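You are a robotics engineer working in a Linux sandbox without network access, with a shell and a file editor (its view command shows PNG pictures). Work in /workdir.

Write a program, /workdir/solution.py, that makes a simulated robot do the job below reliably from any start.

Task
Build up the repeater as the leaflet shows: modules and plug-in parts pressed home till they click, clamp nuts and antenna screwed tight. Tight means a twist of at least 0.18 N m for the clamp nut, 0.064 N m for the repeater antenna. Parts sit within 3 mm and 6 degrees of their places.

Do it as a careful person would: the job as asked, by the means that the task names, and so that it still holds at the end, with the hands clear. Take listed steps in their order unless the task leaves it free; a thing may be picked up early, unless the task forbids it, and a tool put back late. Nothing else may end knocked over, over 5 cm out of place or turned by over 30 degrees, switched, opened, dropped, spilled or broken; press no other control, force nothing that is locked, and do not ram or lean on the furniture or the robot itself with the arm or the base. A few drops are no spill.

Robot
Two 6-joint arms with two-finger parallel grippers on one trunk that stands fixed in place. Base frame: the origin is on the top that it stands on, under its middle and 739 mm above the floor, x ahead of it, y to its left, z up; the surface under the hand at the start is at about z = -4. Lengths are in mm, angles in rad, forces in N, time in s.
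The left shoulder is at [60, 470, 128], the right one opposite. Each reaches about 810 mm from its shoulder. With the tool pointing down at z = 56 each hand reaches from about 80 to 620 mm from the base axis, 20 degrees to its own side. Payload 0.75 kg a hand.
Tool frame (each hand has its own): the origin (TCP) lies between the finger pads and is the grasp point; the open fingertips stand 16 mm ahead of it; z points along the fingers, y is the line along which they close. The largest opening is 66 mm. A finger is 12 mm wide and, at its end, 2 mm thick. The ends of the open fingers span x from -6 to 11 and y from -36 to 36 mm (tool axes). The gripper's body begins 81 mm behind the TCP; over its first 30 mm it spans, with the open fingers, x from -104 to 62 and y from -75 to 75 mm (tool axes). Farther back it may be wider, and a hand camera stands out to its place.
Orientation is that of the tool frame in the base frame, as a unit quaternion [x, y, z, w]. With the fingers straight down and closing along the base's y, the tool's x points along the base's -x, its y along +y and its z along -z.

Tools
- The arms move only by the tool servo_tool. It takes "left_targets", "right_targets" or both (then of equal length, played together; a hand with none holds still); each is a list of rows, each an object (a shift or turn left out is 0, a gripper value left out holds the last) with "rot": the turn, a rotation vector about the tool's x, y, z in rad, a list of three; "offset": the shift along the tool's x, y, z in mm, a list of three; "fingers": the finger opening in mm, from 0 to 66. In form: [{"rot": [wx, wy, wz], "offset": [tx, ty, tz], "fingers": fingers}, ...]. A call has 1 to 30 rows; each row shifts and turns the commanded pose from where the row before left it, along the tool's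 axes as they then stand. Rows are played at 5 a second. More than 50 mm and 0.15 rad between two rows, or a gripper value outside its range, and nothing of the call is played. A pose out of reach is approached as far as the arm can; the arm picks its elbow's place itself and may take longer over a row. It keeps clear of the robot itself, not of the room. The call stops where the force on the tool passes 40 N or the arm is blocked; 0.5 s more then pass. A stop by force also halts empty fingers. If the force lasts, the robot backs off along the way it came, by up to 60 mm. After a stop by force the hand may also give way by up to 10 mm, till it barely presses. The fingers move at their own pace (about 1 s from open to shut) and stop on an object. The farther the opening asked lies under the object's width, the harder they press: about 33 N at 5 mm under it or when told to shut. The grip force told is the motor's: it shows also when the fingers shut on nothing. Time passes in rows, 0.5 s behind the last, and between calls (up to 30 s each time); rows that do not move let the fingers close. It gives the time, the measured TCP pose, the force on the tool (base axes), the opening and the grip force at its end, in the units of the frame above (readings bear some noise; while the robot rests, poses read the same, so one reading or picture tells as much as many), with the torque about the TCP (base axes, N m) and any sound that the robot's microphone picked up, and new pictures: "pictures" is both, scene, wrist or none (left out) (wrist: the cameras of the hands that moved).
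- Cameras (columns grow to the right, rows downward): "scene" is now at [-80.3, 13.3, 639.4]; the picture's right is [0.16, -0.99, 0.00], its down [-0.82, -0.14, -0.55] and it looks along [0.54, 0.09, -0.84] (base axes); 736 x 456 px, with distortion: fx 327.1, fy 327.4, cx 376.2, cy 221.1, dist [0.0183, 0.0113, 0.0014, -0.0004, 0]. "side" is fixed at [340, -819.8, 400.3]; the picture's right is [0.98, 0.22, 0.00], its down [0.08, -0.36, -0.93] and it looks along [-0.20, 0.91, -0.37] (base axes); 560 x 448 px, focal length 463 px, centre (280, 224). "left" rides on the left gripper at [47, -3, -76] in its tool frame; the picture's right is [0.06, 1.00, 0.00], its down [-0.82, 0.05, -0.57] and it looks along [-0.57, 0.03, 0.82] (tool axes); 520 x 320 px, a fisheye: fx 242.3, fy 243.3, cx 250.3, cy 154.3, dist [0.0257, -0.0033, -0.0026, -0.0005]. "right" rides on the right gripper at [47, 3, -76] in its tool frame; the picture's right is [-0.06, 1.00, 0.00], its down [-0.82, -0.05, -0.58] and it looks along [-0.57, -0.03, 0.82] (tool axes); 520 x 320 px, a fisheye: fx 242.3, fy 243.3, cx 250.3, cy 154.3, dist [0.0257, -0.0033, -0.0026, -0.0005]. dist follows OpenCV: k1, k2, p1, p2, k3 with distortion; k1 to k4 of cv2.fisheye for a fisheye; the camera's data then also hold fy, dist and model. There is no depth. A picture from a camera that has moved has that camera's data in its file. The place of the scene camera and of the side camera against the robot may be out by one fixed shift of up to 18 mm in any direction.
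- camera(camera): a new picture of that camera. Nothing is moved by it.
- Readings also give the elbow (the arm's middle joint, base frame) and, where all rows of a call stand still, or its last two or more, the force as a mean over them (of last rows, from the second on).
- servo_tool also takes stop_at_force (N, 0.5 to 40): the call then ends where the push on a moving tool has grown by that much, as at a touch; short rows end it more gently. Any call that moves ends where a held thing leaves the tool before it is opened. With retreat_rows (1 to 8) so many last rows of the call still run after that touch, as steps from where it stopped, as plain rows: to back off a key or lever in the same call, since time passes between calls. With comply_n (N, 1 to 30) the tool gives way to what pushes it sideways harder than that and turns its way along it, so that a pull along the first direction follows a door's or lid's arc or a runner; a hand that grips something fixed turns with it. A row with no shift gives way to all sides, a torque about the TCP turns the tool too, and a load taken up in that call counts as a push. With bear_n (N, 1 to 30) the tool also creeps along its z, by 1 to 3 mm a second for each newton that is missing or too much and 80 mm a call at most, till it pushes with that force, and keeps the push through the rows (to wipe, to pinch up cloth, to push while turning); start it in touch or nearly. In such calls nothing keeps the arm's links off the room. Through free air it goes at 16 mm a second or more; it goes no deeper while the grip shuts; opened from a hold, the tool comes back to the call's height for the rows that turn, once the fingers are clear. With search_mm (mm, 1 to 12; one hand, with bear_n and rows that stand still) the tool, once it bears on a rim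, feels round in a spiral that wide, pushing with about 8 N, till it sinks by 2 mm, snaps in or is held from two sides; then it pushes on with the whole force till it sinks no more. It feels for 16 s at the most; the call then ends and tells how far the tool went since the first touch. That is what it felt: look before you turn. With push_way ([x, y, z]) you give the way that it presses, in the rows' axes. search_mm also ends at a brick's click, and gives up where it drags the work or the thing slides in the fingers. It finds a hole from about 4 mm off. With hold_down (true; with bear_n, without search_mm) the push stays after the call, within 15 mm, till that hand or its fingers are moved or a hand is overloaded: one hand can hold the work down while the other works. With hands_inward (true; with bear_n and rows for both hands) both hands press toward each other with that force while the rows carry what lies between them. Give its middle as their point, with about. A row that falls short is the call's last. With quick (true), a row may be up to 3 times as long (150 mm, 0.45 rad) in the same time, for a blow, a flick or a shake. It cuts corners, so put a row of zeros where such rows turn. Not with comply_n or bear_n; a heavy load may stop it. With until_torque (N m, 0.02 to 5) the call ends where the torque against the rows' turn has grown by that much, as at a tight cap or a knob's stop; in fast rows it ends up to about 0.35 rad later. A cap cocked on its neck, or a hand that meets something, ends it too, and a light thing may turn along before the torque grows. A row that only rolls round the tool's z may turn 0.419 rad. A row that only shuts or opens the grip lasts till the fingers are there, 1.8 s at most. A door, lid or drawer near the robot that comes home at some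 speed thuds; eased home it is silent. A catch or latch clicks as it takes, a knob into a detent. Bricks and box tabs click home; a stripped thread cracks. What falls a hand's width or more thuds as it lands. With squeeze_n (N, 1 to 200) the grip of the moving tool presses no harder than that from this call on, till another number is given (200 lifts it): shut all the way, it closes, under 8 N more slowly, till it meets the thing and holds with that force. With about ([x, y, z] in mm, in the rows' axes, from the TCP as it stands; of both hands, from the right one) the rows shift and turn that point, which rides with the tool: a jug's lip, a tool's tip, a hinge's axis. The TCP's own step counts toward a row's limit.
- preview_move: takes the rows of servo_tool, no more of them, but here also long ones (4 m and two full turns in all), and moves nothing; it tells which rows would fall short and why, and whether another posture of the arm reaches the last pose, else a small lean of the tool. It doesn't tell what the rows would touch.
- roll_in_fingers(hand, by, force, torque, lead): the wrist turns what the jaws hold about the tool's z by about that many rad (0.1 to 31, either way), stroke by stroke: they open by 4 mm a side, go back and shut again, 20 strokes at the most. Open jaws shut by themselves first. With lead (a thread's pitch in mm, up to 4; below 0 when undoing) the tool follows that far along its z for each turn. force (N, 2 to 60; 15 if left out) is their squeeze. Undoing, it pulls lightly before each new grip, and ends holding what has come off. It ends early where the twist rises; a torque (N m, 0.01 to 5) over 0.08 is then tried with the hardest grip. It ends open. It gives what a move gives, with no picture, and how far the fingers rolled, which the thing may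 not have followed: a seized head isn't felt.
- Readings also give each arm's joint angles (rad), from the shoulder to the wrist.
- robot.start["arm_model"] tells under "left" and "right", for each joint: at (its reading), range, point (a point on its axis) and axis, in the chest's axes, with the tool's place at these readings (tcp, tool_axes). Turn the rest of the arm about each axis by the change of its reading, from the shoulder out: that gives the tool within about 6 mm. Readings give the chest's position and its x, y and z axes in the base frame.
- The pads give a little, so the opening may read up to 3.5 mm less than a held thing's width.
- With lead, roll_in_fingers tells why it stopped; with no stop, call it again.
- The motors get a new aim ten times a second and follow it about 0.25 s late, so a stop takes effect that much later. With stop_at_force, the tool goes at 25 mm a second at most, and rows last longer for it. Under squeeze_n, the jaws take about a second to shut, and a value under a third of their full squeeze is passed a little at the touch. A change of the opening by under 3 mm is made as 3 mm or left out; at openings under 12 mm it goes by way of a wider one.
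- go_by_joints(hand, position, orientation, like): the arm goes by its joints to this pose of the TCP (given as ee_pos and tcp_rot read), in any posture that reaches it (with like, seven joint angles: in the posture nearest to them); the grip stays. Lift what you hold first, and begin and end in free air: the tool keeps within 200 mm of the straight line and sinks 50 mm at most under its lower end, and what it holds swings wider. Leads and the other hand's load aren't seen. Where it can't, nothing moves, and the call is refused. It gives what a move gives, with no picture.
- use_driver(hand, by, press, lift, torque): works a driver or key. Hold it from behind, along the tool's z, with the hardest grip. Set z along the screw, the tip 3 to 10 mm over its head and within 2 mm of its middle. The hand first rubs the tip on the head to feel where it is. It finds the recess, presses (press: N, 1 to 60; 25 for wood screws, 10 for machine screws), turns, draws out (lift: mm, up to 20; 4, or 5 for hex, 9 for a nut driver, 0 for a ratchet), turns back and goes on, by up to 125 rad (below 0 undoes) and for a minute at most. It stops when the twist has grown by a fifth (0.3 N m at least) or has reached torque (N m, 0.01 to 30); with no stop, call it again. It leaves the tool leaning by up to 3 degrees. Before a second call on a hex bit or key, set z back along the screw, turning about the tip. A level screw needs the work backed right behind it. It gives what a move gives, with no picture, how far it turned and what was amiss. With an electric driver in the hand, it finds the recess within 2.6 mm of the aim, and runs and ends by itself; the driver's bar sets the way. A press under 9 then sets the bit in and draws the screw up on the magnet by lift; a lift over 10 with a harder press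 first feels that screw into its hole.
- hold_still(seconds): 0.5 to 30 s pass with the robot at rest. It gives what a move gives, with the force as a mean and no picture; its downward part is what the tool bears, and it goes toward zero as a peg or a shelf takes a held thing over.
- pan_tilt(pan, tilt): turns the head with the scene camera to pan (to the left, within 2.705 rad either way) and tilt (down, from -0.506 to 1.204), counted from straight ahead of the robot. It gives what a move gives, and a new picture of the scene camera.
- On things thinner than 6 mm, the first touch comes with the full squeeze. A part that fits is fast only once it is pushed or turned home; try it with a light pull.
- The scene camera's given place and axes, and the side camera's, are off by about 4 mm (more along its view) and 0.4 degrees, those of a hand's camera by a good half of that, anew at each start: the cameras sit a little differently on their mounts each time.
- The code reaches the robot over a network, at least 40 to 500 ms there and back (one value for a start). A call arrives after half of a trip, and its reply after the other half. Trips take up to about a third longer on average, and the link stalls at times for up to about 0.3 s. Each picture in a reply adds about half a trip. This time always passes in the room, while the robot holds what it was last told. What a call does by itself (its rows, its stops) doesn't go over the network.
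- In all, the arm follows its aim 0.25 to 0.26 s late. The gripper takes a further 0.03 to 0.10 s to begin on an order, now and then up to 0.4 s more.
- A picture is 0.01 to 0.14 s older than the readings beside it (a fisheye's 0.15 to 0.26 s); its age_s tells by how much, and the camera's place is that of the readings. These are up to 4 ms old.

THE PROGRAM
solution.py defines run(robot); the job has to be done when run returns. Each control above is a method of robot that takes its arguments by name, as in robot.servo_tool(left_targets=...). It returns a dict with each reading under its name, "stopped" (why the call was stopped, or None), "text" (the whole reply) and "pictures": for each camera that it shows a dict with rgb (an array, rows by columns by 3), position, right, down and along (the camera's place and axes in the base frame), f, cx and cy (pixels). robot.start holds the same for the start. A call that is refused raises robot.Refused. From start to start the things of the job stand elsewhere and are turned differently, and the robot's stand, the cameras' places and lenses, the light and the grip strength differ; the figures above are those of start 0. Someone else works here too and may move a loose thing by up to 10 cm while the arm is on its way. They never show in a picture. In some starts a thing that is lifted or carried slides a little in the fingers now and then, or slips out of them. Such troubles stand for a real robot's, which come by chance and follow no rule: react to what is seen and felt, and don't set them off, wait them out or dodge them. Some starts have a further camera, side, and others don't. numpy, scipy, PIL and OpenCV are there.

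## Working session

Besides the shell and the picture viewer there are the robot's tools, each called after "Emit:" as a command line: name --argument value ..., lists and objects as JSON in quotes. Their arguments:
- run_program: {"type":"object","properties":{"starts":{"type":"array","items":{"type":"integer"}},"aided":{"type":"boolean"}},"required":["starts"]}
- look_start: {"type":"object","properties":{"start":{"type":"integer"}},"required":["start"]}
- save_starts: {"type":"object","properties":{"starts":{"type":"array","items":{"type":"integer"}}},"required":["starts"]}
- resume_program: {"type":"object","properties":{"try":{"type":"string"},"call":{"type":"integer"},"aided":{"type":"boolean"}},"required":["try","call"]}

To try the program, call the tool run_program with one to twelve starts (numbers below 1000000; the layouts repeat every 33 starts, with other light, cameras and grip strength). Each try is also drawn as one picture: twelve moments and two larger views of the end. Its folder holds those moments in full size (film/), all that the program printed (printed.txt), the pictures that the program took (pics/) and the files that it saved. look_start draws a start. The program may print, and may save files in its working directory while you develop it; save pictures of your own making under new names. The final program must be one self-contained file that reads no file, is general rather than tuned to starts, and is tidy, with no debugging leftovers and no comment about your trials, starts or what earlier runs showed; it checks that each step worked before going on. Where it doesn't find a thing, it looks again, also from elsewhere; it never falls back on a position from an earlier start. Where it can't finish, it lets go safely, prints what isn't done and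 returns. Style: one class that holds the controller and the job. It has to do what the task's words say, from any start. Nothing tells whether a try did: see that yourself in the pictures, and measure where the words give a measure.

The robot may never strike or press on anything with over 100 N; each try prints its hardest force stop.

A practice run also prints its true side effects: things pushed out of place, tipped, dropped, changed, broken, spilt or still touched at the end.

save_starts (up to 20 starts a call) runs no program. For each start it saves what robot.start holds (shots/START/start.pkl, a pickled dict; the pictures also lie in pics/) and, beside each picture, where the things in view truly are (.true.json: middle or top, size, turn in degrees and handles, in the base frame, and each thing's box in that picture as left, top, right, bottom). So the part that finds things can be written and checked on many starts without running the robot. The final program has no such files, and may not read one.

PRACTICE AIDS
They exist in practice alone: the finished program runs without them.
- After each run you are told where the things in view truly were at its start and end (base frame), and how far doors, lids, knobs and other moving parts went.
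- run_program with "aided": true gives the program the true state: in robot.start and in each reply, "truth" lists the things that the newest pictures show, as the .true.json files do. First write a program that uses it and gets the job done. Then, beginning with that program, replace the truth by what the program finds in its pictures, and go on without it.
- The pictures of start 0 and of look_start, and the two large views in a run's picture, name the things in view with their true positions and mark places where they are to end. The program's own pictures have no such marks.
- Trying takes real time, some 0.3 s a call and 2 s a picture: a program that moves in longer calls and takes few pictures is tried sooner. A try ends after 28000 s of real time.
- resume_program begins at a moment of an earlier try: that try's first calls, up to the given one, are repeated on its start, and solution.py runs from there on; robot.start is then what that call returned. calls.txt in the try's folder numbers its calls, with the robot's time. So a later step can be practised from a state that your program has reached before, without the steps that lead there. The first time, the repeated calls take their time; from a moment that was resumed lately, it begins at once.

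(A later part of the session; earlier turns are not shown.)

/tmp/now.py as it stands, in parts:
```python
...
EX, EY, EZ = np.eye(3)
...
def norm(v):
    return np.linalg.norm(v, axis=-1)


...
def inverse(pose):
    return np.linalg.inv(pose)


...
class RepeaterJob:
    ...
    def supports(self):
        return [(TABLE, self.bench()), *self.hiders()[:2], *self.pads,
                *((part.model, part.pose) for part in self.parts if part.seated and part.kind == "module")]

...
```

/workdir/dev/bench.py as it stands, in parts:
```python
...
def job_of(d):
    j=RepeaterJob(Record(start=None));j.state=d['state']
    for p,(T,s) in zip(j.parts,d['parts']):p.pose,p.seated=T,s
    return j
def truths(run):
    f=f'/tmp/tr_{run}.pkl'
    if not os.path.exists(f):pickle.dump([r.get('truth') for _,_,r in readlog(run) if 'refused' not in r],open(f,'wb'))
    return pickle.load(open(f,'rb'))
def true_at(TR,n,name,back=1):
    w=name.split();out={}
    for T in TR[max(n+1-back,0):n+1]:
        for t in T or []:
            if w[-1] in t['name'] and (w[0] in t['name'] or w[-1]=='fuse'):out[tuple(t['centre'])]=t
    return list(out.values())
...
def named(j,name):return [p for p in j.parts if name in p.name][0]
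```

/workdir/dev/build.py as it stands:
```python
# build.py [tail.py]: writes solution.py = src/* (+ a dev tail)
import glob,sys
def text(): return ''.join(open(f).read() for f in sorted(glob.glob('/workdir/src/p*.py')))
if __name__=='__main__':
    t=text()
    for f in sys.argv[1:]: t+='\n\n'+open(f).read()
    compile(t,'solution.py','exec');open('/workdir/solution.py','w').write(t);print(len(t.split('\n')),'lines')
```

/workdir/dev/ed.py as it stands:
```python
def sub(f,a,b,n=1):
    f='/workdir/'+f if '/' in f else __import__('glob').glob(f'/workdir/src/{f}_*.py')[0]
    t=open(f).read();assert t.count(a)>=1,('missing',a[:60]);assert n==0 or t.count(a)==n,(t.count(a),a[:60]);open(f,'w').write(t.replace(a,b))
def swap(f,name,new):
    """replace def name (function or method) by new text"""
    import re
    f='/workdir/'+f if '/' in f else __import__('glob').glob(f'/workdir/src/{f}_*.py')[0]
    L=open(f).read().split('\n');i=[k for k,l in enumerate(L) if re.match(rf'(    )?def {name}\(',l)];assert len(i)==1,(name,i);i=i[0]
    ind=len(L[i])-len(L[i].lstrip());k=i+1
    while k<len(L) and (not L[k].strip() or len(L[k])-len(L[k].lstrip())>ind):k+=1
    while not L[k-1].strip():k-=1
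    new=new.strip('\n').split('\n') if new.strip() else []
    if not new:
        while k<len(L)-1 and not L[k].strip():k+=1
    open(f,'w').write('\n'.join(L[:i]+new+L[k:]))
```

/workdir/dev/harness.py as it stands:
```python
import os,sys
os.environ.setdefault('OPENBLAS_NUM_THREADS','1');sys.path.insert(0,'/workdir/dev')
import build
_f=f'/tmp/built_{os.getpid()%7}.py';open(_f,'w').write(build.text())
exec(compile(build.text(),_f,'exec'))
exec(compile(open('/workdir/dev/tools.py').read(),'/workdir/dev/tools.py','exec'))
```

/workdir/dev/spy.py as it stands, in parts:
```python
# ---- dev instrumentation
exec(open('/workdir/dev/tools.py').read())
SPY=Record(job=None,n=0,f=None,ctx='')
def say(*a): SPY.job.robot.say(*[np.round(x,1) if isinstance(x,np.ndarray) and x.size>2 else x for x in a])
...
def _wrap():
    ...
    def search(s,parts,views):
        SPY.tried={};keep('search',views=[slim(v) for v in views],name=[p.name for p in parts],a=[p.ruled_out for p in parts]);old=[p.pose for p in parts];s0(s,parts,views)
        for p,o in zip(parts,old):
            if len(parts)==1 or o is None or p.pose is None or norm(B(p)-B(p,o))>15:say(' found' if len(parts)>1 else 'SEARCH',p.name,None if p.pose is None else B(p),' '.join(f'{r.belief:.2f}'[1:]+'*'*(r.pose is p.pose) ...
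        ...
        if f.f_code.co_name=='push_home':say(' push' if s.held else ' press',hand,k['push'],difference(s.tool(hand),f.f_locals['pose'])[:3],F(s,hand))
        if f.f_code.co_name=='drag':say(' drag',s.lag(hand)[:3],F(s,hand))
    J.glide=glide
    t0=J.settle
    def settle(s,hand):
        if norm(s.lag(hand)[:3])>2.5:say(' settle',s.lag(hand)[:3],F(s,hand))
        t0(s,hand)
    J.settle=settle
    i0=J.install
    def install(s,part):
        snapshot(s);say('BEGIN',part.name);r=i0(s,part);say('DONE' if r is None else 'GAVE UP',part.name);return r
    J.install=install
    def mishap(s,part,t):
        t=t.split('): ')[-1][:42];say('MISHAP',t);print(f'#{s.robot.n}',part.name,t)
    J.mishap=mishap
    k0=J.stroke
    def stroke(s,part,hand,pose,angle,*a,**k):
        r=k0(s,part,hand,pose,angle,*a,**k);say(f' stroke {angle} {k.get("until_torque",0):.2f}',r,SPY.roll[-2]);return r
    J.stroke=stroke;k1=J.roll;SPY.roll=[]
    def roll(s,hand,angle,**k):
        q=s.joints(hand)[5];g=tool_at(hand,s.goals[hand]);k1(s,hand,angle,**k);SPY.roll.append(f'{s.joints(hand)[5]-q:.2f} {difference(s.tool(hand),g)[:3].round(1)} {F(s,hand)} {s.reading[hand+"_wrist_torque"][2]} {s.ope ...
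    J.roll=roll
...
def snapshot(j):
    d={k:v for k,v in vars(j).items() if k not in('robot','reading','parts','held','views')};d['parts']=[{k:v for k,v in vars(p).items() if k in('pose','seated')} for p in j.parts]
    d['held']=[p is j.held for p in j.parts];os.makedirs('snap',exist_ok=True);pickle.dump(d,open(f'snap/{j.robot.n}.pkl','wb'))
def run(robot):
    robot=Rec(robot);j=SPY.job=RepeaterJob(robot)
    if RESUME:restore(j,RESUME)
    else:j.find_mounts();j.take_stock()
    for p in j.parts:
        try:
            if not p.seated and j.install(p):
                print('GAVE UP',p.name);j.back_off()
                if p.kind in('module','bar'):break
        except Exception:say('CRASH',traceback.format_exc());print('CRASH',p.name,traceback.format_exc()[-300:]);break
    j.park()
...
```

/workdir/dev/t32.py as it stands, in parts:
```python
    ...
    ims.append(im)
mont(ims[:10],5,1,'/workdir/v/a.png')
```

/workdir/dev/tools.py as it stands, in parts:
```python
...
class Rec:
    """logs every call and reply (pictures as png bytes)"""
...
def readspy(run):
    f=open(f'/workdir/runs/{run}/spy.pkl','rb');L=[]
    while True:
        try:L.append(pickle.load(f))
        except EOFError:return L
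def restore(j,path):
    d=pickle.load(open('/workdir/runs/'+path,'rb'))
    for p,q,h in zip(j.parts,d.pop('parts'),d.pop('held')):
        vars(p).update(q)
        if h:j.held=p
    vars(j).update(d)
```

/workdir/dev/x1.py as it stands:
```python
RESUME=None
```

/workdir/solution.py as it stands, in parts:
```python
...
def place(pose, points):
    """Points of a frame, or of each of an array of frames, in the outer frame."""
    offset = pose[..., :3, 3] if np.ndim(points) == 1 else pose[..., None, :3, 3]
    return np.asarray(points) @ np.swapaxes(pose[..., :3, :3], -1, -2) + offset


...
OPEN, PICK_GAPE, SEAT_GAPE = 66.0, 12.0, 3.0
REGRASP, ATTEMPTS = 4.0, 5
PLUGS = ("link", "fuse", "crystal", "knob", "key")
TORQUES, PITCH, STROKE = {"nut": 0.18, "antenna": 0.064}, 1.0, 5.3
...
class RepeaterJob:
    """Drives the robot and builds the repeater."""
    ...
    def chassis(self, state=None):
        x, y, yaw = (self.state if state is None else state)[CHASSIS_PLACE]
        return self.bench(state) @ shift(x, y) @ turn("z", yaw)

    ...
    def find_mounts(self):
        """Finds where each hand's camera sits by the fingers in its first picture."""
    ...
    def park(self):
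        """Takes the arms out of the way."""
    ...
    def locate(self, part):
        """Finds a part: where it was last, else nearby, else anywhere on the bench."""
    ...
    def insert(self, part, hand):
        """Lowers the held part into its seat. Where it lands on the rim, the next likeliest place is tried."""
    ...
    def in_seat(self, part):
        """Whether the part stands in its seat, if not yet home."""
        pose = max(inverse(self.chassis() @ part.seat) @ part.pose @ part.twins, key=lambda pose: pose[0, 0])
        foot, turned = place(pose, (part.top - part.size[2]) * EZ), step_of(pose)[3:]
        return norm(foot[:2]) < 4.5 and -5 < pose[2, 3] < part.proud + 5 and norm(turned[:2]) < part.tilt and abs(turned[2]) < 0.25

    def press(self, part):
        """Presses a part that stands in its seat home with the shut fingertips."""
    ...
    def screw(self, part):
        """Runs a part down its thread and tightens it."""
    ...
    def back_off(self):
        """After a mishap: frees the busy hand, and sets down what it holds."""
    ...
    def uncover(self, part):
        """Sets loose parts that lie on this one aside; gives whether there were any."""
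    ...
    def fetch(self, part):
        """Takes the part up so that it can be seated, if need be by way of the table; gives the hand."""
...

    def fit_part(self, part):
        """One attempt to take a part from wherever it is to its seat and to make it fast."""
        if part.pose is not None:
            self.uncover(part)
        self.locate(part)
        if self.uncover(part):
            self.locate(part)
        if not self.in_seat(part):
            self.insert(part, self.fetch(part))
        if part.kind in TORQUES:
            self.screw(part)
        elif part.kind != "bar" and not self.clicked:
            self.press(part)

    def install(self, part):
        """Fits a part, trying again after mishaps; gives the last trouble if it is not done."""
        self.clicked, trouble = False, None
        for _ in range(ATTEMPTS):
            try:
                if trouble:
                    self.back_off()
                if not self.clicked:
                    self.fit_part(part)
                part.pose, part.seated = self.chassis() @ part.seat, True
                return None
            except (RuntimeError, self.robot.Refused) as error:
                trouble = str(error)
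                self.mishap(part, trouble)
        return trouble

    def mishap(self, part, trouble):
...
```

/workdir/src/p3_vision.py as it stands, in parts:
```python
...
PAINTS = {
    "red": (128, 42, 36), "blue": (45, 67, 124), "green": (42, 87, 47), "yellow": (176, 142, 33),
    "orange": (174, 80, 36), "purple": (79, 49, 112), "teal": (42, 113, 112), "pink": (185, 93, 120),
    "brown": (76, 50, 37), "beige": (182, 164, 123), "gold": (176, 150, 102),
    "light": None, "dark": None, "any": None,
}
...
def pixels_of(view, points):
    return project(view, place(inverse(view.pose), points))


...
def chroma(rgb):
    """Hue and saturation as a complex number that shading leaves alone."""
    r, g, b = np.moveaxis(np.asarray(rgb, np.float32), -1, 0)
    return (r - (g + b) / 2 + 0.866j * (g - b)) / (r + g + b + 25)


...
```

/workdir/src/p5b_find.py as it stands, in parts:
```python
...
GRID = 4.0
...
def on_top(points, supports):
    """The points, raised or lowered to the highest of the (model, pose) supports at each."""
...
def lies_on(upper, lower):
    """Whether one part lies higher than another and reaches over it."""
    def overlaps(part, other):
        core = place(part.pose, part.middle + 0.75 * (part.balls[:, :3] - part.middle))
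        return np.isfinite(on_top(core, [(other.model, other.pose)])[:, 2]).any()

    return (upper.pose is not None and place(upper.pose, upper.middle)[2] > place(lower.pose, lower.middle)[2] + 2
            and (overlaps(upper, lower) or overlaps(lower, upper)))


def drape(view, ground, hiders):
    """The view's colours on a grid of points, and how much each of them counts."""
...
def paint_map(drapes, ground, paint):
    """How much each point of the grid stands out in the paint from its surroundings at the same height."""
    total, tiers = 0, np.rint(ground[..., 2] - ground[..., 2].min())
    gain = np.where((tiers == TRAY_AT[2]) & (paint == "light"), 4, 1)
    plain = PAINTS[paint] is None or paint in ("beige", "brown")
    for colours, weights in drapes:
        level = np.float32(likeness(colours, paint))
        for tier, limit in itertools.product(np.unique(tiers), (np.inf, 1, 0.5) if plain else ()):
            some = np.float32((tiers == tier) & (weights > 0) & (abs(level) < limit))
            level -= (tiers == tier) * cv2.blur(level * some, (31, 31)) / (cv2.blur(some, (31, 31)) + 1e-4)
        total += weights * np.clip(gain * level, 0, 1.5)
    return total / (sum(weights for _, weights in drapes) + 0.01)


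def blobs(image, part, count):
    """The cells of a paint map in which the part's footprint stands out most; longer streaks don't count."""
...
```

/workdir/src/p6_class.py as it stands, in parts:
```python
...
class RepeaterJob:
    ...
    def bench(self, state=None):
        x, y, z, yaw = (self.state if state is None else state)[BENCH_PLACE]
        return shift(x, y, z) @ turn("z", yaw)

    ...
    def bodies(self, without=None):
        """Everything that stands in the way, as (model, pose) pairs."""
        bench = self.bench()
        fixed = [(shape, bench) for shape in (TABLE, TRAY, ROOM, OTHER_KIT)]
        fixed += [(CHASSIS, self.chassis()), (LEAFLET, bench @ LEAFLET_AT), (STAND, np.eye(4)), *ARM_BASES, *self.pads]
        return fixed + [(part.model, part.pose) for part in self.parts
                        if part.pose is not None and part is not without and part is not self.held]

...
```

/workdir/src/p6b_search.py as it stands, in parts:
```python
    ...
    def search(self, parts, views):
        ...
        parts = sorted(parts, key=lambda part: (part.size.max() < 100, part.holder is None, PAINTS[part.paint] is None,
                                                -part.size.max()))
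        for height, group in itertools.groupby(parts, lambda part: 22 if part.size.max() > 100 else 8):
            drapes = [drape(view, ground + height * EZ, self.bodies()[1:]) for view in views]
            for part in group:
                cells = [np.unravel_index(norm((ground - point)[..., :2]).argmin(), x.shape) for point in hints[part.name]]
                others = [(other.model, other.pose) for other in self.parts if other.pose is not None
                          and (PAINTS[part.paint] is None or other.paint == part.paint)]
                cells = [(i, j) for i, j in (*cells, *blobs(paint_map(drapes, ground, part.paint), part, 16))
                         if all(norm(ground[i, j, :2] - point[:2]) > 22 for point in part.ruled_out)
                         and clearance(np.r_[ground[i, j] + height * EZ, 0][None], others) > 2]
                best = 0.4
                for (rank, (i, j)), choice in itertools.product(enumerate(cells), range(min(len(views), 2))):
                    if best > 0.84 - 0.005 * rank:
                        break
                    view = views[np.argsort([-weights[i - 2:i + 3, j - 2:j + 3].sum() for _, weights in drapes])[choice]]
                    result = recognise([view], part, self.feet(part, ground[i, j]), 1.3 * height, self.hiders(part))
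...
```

```bash
cd /workdir && cat > /tmp/e2.py <<'EOF'
import sys;sys.path.insert(0,'/workdir/dev')
from ed import *
swap('p9','mishap','')
swap('p9','fit_part','''
    def install(self, part):
        """Takes a part from wherever it is to its seat and makes it fast."""
        if not self.clicked:
            self.uncover(part)
            self.locate(part)
            if self.uncover(part):
                self.locate(part)
            if not self.in_seat(part):
                self.insert(part, self.fetch(part))
        if part.kind in TORQUES:
            self.screw(part)
        elif part.kind != "bar" and not self.clicked:
            self.press(part)
        part.pose, part.seated, self.clicked = self.chassis() @ part.seat, True, False
'''.replace('def install','def install2'))
swap('p9','install','''
    def attempt(self, what, step, *arguments):
        """Does a step, and anew after each mishap; gives whether it got done."""
        for count in range(ATTEMPTS):
            try:
                if count:
                    self.back_off()
                step(*arguments)
                return True
            except (RuntimeError, ValueError, IndexError, cv2.error, self.robot.Refused) as trouble:
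                print(f"{what}, attempt {count + 1}: {trouble}")
        return False

    def withdraw(self):
        self.back_off()
        self.park()

    def build(self):
        """Fits the parts in the leaflet's order, as far as it gets, and takes the hands away."""
        self.find_mounts()
        if self.attempt("looking round", self.take_stock):
            for part in self.parts:
                if not self.attempt(part.name, self.install, part):
                    break
        if not self.attempt("withdrawing", self.withdraw):
            print("Not done: taking the hands away.")
        undone = [part.name for part in self.parts if not part.seated]
        print(f"Not done: {', '.join(undone)}." if undone else "The repeater is built up.")


def run(robot):
    RepeaterJob(robot).build()
''')
sub('p9','def install2','def install')
sub('p5b','return (upper.pose is not None and place(upper.pose, upper.middle)[2] > place(lower.pose, lower.middle)[2] + 2\n            and','return (upper.pose is not None and lower.pose is not None\n            and place(upper.pose, upper.middle)[2] > place(lower.pose, lower.middle)[2] + 2\n            and')
sub('p6','REGRASP, ATTEMPTS = 4.0, 5','REGRASP, ATTEMPTS = 4.0, 8')
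t=open('/workdir/dev/spy.py').read()
a=t.index('    i0=J.install');b=t.index('    k0=J.stroke')
t=t[:a]+'''    i0=J.attempt
    def attempt(s,what,step,*a):
        snapshot(s);say('BEGIN',what);r=i0(s,what,step,*a);say('DONE' if r else 'GAVE UP',what)
        if not r and a and a[0].kind not in('module','bar'):s.clicked=False;return i0(s,'back off',s.back_off)
        return r
    J.attempt=attempt
'''+t[b:]
a=t.index('def run(robot)')
t=t[:a]+'''def print(*a,**k):
    import builtins
    if 'file' in k:return builtins.print(*a,**k)
    t=' '.join(map(str,a));e=sys.exc_info()[1]
    if e is not None:
        t=t.split(', attempt')[0]+' '+str(e).split('): ')[-1][:42]
        if not isinstance(e,RuntimeError):say('CRASH',traceback.format_exc());t='CRASH '+t
    say('MISHAP' if e else 'PRINT',t);builtins.print(f'#{SPY.job.robot.n}',t)
def run(robot):
    robot=Rec(robot);j=SPY.job=RepeaterJob(robot)
    if not RESUME:return j.build()
    restore(j,RESUME)
    for p in j.parts:
        if not p.seated and (not j.attempt(p.name,j.install,p) or p.name==UNTIL):break
    j.attempt('withdrawing',j.withdraw)
RESUME=UNTIL=None
'''
open('/workdir/dev/spy.py','w').write(t)
EOF
python /tmp/e2.py && python dev/build.py dev/spy.py dev/x1.py && python -m pyflakes solution.py 2>/dev/null | head; cat dev/bB.py; ls dev
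```

```text
2109 lines
# bB.py RUNPAT : re-run the first search
from bench import *
import harness
c0=recognise;tried={}
def rec(views,part,*a):
    r=c0(views,part,*a);tried.setdefault(part.name,[]).append(r);return r
harness.recognise=rec
for run in runs(sys.argv[1]):
    TR=truths(run);tag,n,d=[e for e in readspy(run) if e[0]=='search'][0];j=job_of(d);tried.clear();t0=time.process_time()
    j.search(j.parts,[fat(v) for v in d['views']]);out=[]
    for p in j.parts:
        T=true_at(TR,n,p.name,99);R=tried.get(p.name,[]);err=lambda P:min([norm(place(P,p.middle)-t['centre']) for t in T] or [0])
        k=[i for i,r in enumerate(R) if r.pose is p.pose]
        if p.pose is None or err(p.pose)>25:out.append(f'MISS {p.name} '+' '.join(f'{r.belief:.2f}'[1:]+'*'*(r.pose is p.pose)+'T'*int(err(r.pose)<25) for r in R))
        elif k[0]>5 or R[k[0]].belief<.72:out.append(f'{p.name} #{k[0]} {R[k[0]].belief:.2f}')
    print(run,f'{time.process_time()-t0:.0f}s',' | '.join(out),flush=True)
__pycache__
bA.py
bB.py
bP.py
bV.py
ba.pkl
ba.py
bench.py
build.py
col.py
core.py
cr.py
crop.py
dims.py
dims2.py
dims3.py
dims4.py
dyn.py
dyn2.py
dyn3.py
dyn4.py
e1.py
e2.py
ed.py
fake.py
fing.py
fing2.py
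fing3.py
geo.py
geo1.py
geo2.py
geo3.py
geo4.py
harness.py
held.pkl
kin.py
kin1.py
kin2.py
kin3.py
lag.py
lg.sh
mont.py
ortho.py
ov.py
pics.py
plot.py
poses.pkl
recs.py
scenecams.pkl
spy.py
states.pkl
sum.py
t1.py
t10.py
t11.py
t12.py
t13.py
t14.py
t15.py
t16.py
t17.py
t18.py
t19.py
t2.py
t20.py
t21.py
t22.py
t23.py
t24.py
t25.py
t26.py
t27.py
t28.py
t29.py
t3.py
t30.py
t31.py
t32.py
t33.py
t34.py
t4.py
t5.py
t6.py
t7.py
t8.py
t9.py
tools.py
touch.py
why.py
x1.py
x2.py
x3.py
x4.py
x5.py
zoom.py
```

```bash
cd /workdir/dev && cat bench.py bA.py; (timeout 560 python bB.py '020_start1[03]*' > /tmp/b1.txt 2>&1 &) ; timeout 560 python bB.py '020_start1[456]*'; sleep 20; cat /tmp/b1.txt
```

```text
from harness import *
import re,glob
def job_of(d):
    j=RepeaterJob(Record(start=None));j.state=d['state']
    for p,(T,s) in zip(j.parts,d['parts']):p.pose,p.seated=T,s
    return j
def truths(run):
    f=f'/tmp/tr_{run}.pkl'
    if not os.path.exists(f):pickle.dump([r.get('truth') for _,_,r in readlog(run) if 'refused' not in r],open(f,'wb'))
    return pickle.load(open(f,'rb'))
def true_at(TR,n,name,back=1):
    w=name.split();out={}
    for T in TR[max(n+1-back,0):n+1]:
        for t in T or []:
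            if w[-1] in t['name'] and (w[0] in t['name'] or w[-1]=='fuse'):out[tuple(t['centre'])]=t
    return list(out.values())
def runs(pat):return sorted(os.path.basename(f) for p in pat.split(',') for f in glob.glob(f'/workdir/runs/{p}*'))
def job_at(run,n=None):
    ns=sorted(int(os.path.basename(f)[:-4]) for f in glob.glob(f'/workdir/runs/{run}/snap/*'));n=ns[-1] if n is None else max(k for k in ns if k<=n)
    j=RepeaterJob(Record(start=[r for _,_,r in readlog(run) if 'refused' not in r][n]));restore(j,f'{run}/snap/{n}.pkl');return j
def named(j,name):return [p for p in j.parts if name in p.name][0]
# bA.py RUNPAT [regex]: re-run inspect's recognise
from bench import *
S={};t0=time.time()
for run in runs(sys.argv[1]):
    TR=truths(run)
    for tag,n,d in readspy(run):
        if tag=='rec' and re.search((sys.argv+[''])[2],d['name']):
            j=job_of(d);p=[p for p in j.parts if p.name==d['name']][0];v=fat(d['view'])
            r=recognise([v],p,d['feet'],d['reach'],j.hiders(p),d['guesses']);c=place(r.pose,p.middle)
            e=min([norm(c-t['centre']) for t in true_at(TR,n,p.name)]+[99 if p.kind not in('nut','antenna') else 0])
            col=credit(v,p,r.pose,j.hiders(p))
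            if e>25 or r.belief<.7:print(f'{run[9:]}#{n} {p.name} {r.belief:.2f} err {e:.0f} col {col:.2f}',r.pose[2,:3].round(1))
            if e<=25:S.setdefault(p.kind+p.paint*(p.kind=='link'),[]).append(r.belief)
for k,s in S.items():print(k,len(s),np.percentile(s,[0,10,50]),end='; ')
print(time.time()-t0)
020_start140 13s 
020_start142 13s purple crystal #0 0.70
020_start157 13s teal crystal #0 0.50
020_start160 14s MISS squelch knob .45 .47 .28 .37 .27 .43 .55* .38 .37 .39 .36 .35 .35 .40 .36 .29 .32 .39 .36 .39 .27 .32 .43 .31
020_start100 11s 
020_start136 16s black link #6 0.79
020_start137 11s 
020_start139 11s 
```

```bash
cd /workdir/dev && cat > t35.py <<'EOF'
from bench import *
run='020_start160';TR=truths(run);tag,n,d=[e for e in readspy(run) if e[0]=='search'][0];j=job_of(d);views=[fat(v) for v in d['views']]
j.search(j.parts,views);p=named(j,'knob');T=true_at(TR,n,p.name,99)[0];c=np.array(T['centre']);print(T,place(inverse(j.bench()),c))
p.pose=None
x, y = np.meshgrid(np.arange(-600, 720, GRID), np.arange(-420, 360, GRID))
ground = on_top(place(j.bench(), np.dstack([x, y, 0 * x])), j.supports())
drapes = [drape(view, ground + 8 * EZ, j.bodies()[1:]) for view in views]
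m=paint_map(drapes,ground,'dark');i0,j0=np.unravel_index(norm((ground-c)[...,:2]).argmin(),x.shape)
im=cv2.resize(np.clip(m*170,0,255).astype(np.uint8),None,fx=3,fy=3,interpolation=0);im=cv2.cvtColor(im,8)
for k,(a,b) in enumerate(blobs(m,p,40)):cv2.putText(im,str(k),(b*3,a*3),0,.35,(0,255,0))
cv2.circle(im,(j0*3,i0*3),14,(0,0,255));im=im[:,200:]
cr=[]
for v,(col,w) in zip(views,drapes):
    q=pixels_of(v,c).astype(int);print(q,w[i0-2:i0+3,j0-2:j0+3].mean().round(2))
    if 10<q[0]<v.rgb.shape[1]-10 and 10<q[1]<v.rgb.shape[0]-10:
        a=np.pad(v.rgb,((40,40),(40,40),(0,0)))[q[1]:q[1]+80,q[0]:q[0]+80];cr.append(cv2.resize((255*(a[...,::-1].clip(0,255)/255)**.7).astype(np.uint8),(158,158)))
row=np.hstack(cr[:5]);row=np.pad(row,((0,0),(0,im.shape[1]-row.shape[1]),(0,0)))
cv2.imwrite('/workdir/v/a.png',np.vstack([im,row]))
EOF
python t35.py
```

```text
{'name': 'squelch knob', 'centre': [319.0, -392.0, 9.0], 'size': [20.0, 20.0, 18.0], 'yaw': -4.0, 'tilt': 88, 'foot_top_z': [-5.0, 23.0]} [476.81 -22.48  11.12]
[600 198] 0.0
[143 191] 0.0
[455 126] 0.18
[420  47] 0.26
[282  49] 0.6
[ 13 172] 0.0
[480 174] 0.0
[266 286] 0.02
[332 366] 0.0
[ 63 341] 0.0
[-69 109] 0.0
```

View /workdir/v/a.png

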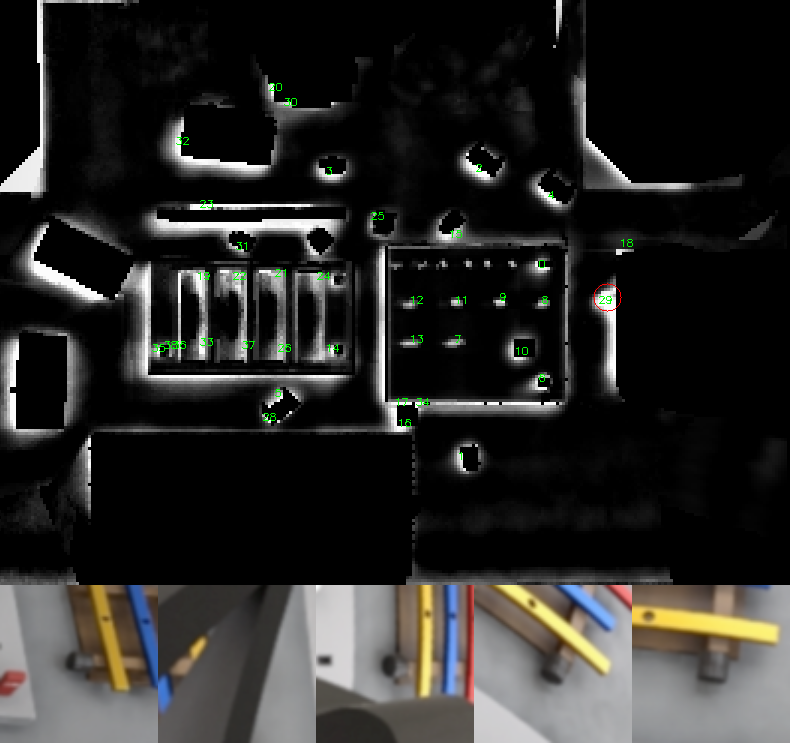

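```bash
cd /workdir/dev && python - <<'EOF'
from ed import *
sub('p5b','''        total += weights * np.clip(gain * level, 0, 1.5)
''','''        greyness = np.clip(1.8 - 14 * abs(chroma(colours)), 0, 1) if PAINTS[paint] is None else 1
        total += weights * greyness * np.clip(gain * level, 0, 1.5)
''')
sub('p6b','part, 16))','part, 24))')
EOF
(timeout 560 python bB.py '020_start1[03]*,017_start,018_start143' > /tmp/b1.txt 2>&1 &) ; timeout 560 python bB.py '020_start1[456]*,018_start160,018_start138'; sleep 80; cat /tmp/b1.txt
```

```text
018_start138 13s antenna #15 0.89
018_start160 14s squelch knob #6 0.78
020_start140 12s 
020_start142 13s purple crystal #0 0.70
020_start157 12s teal crystal #0 0.50
020_start160 15s squelch knob #12 0.79
017_start100 11s 
017_start101 13s 
017_start102 10s antenna #0 0.72
017_start107 10s 
017_start108 12s 
017_start99 17s white link #0 0.65
018_start143 14s 
020_start100 11s 
020_start136 17s 
020_start137 11s 
020_start139 11s 
```

```bash
cd /workdir && python dev/build.py dev/spy.py dev/x1.py && df -h . | tail -1 && du -sh runs
```

```text
2110 lines
/dev/vda        252G  5.6G   76G   7% /
3.6G	runs
```

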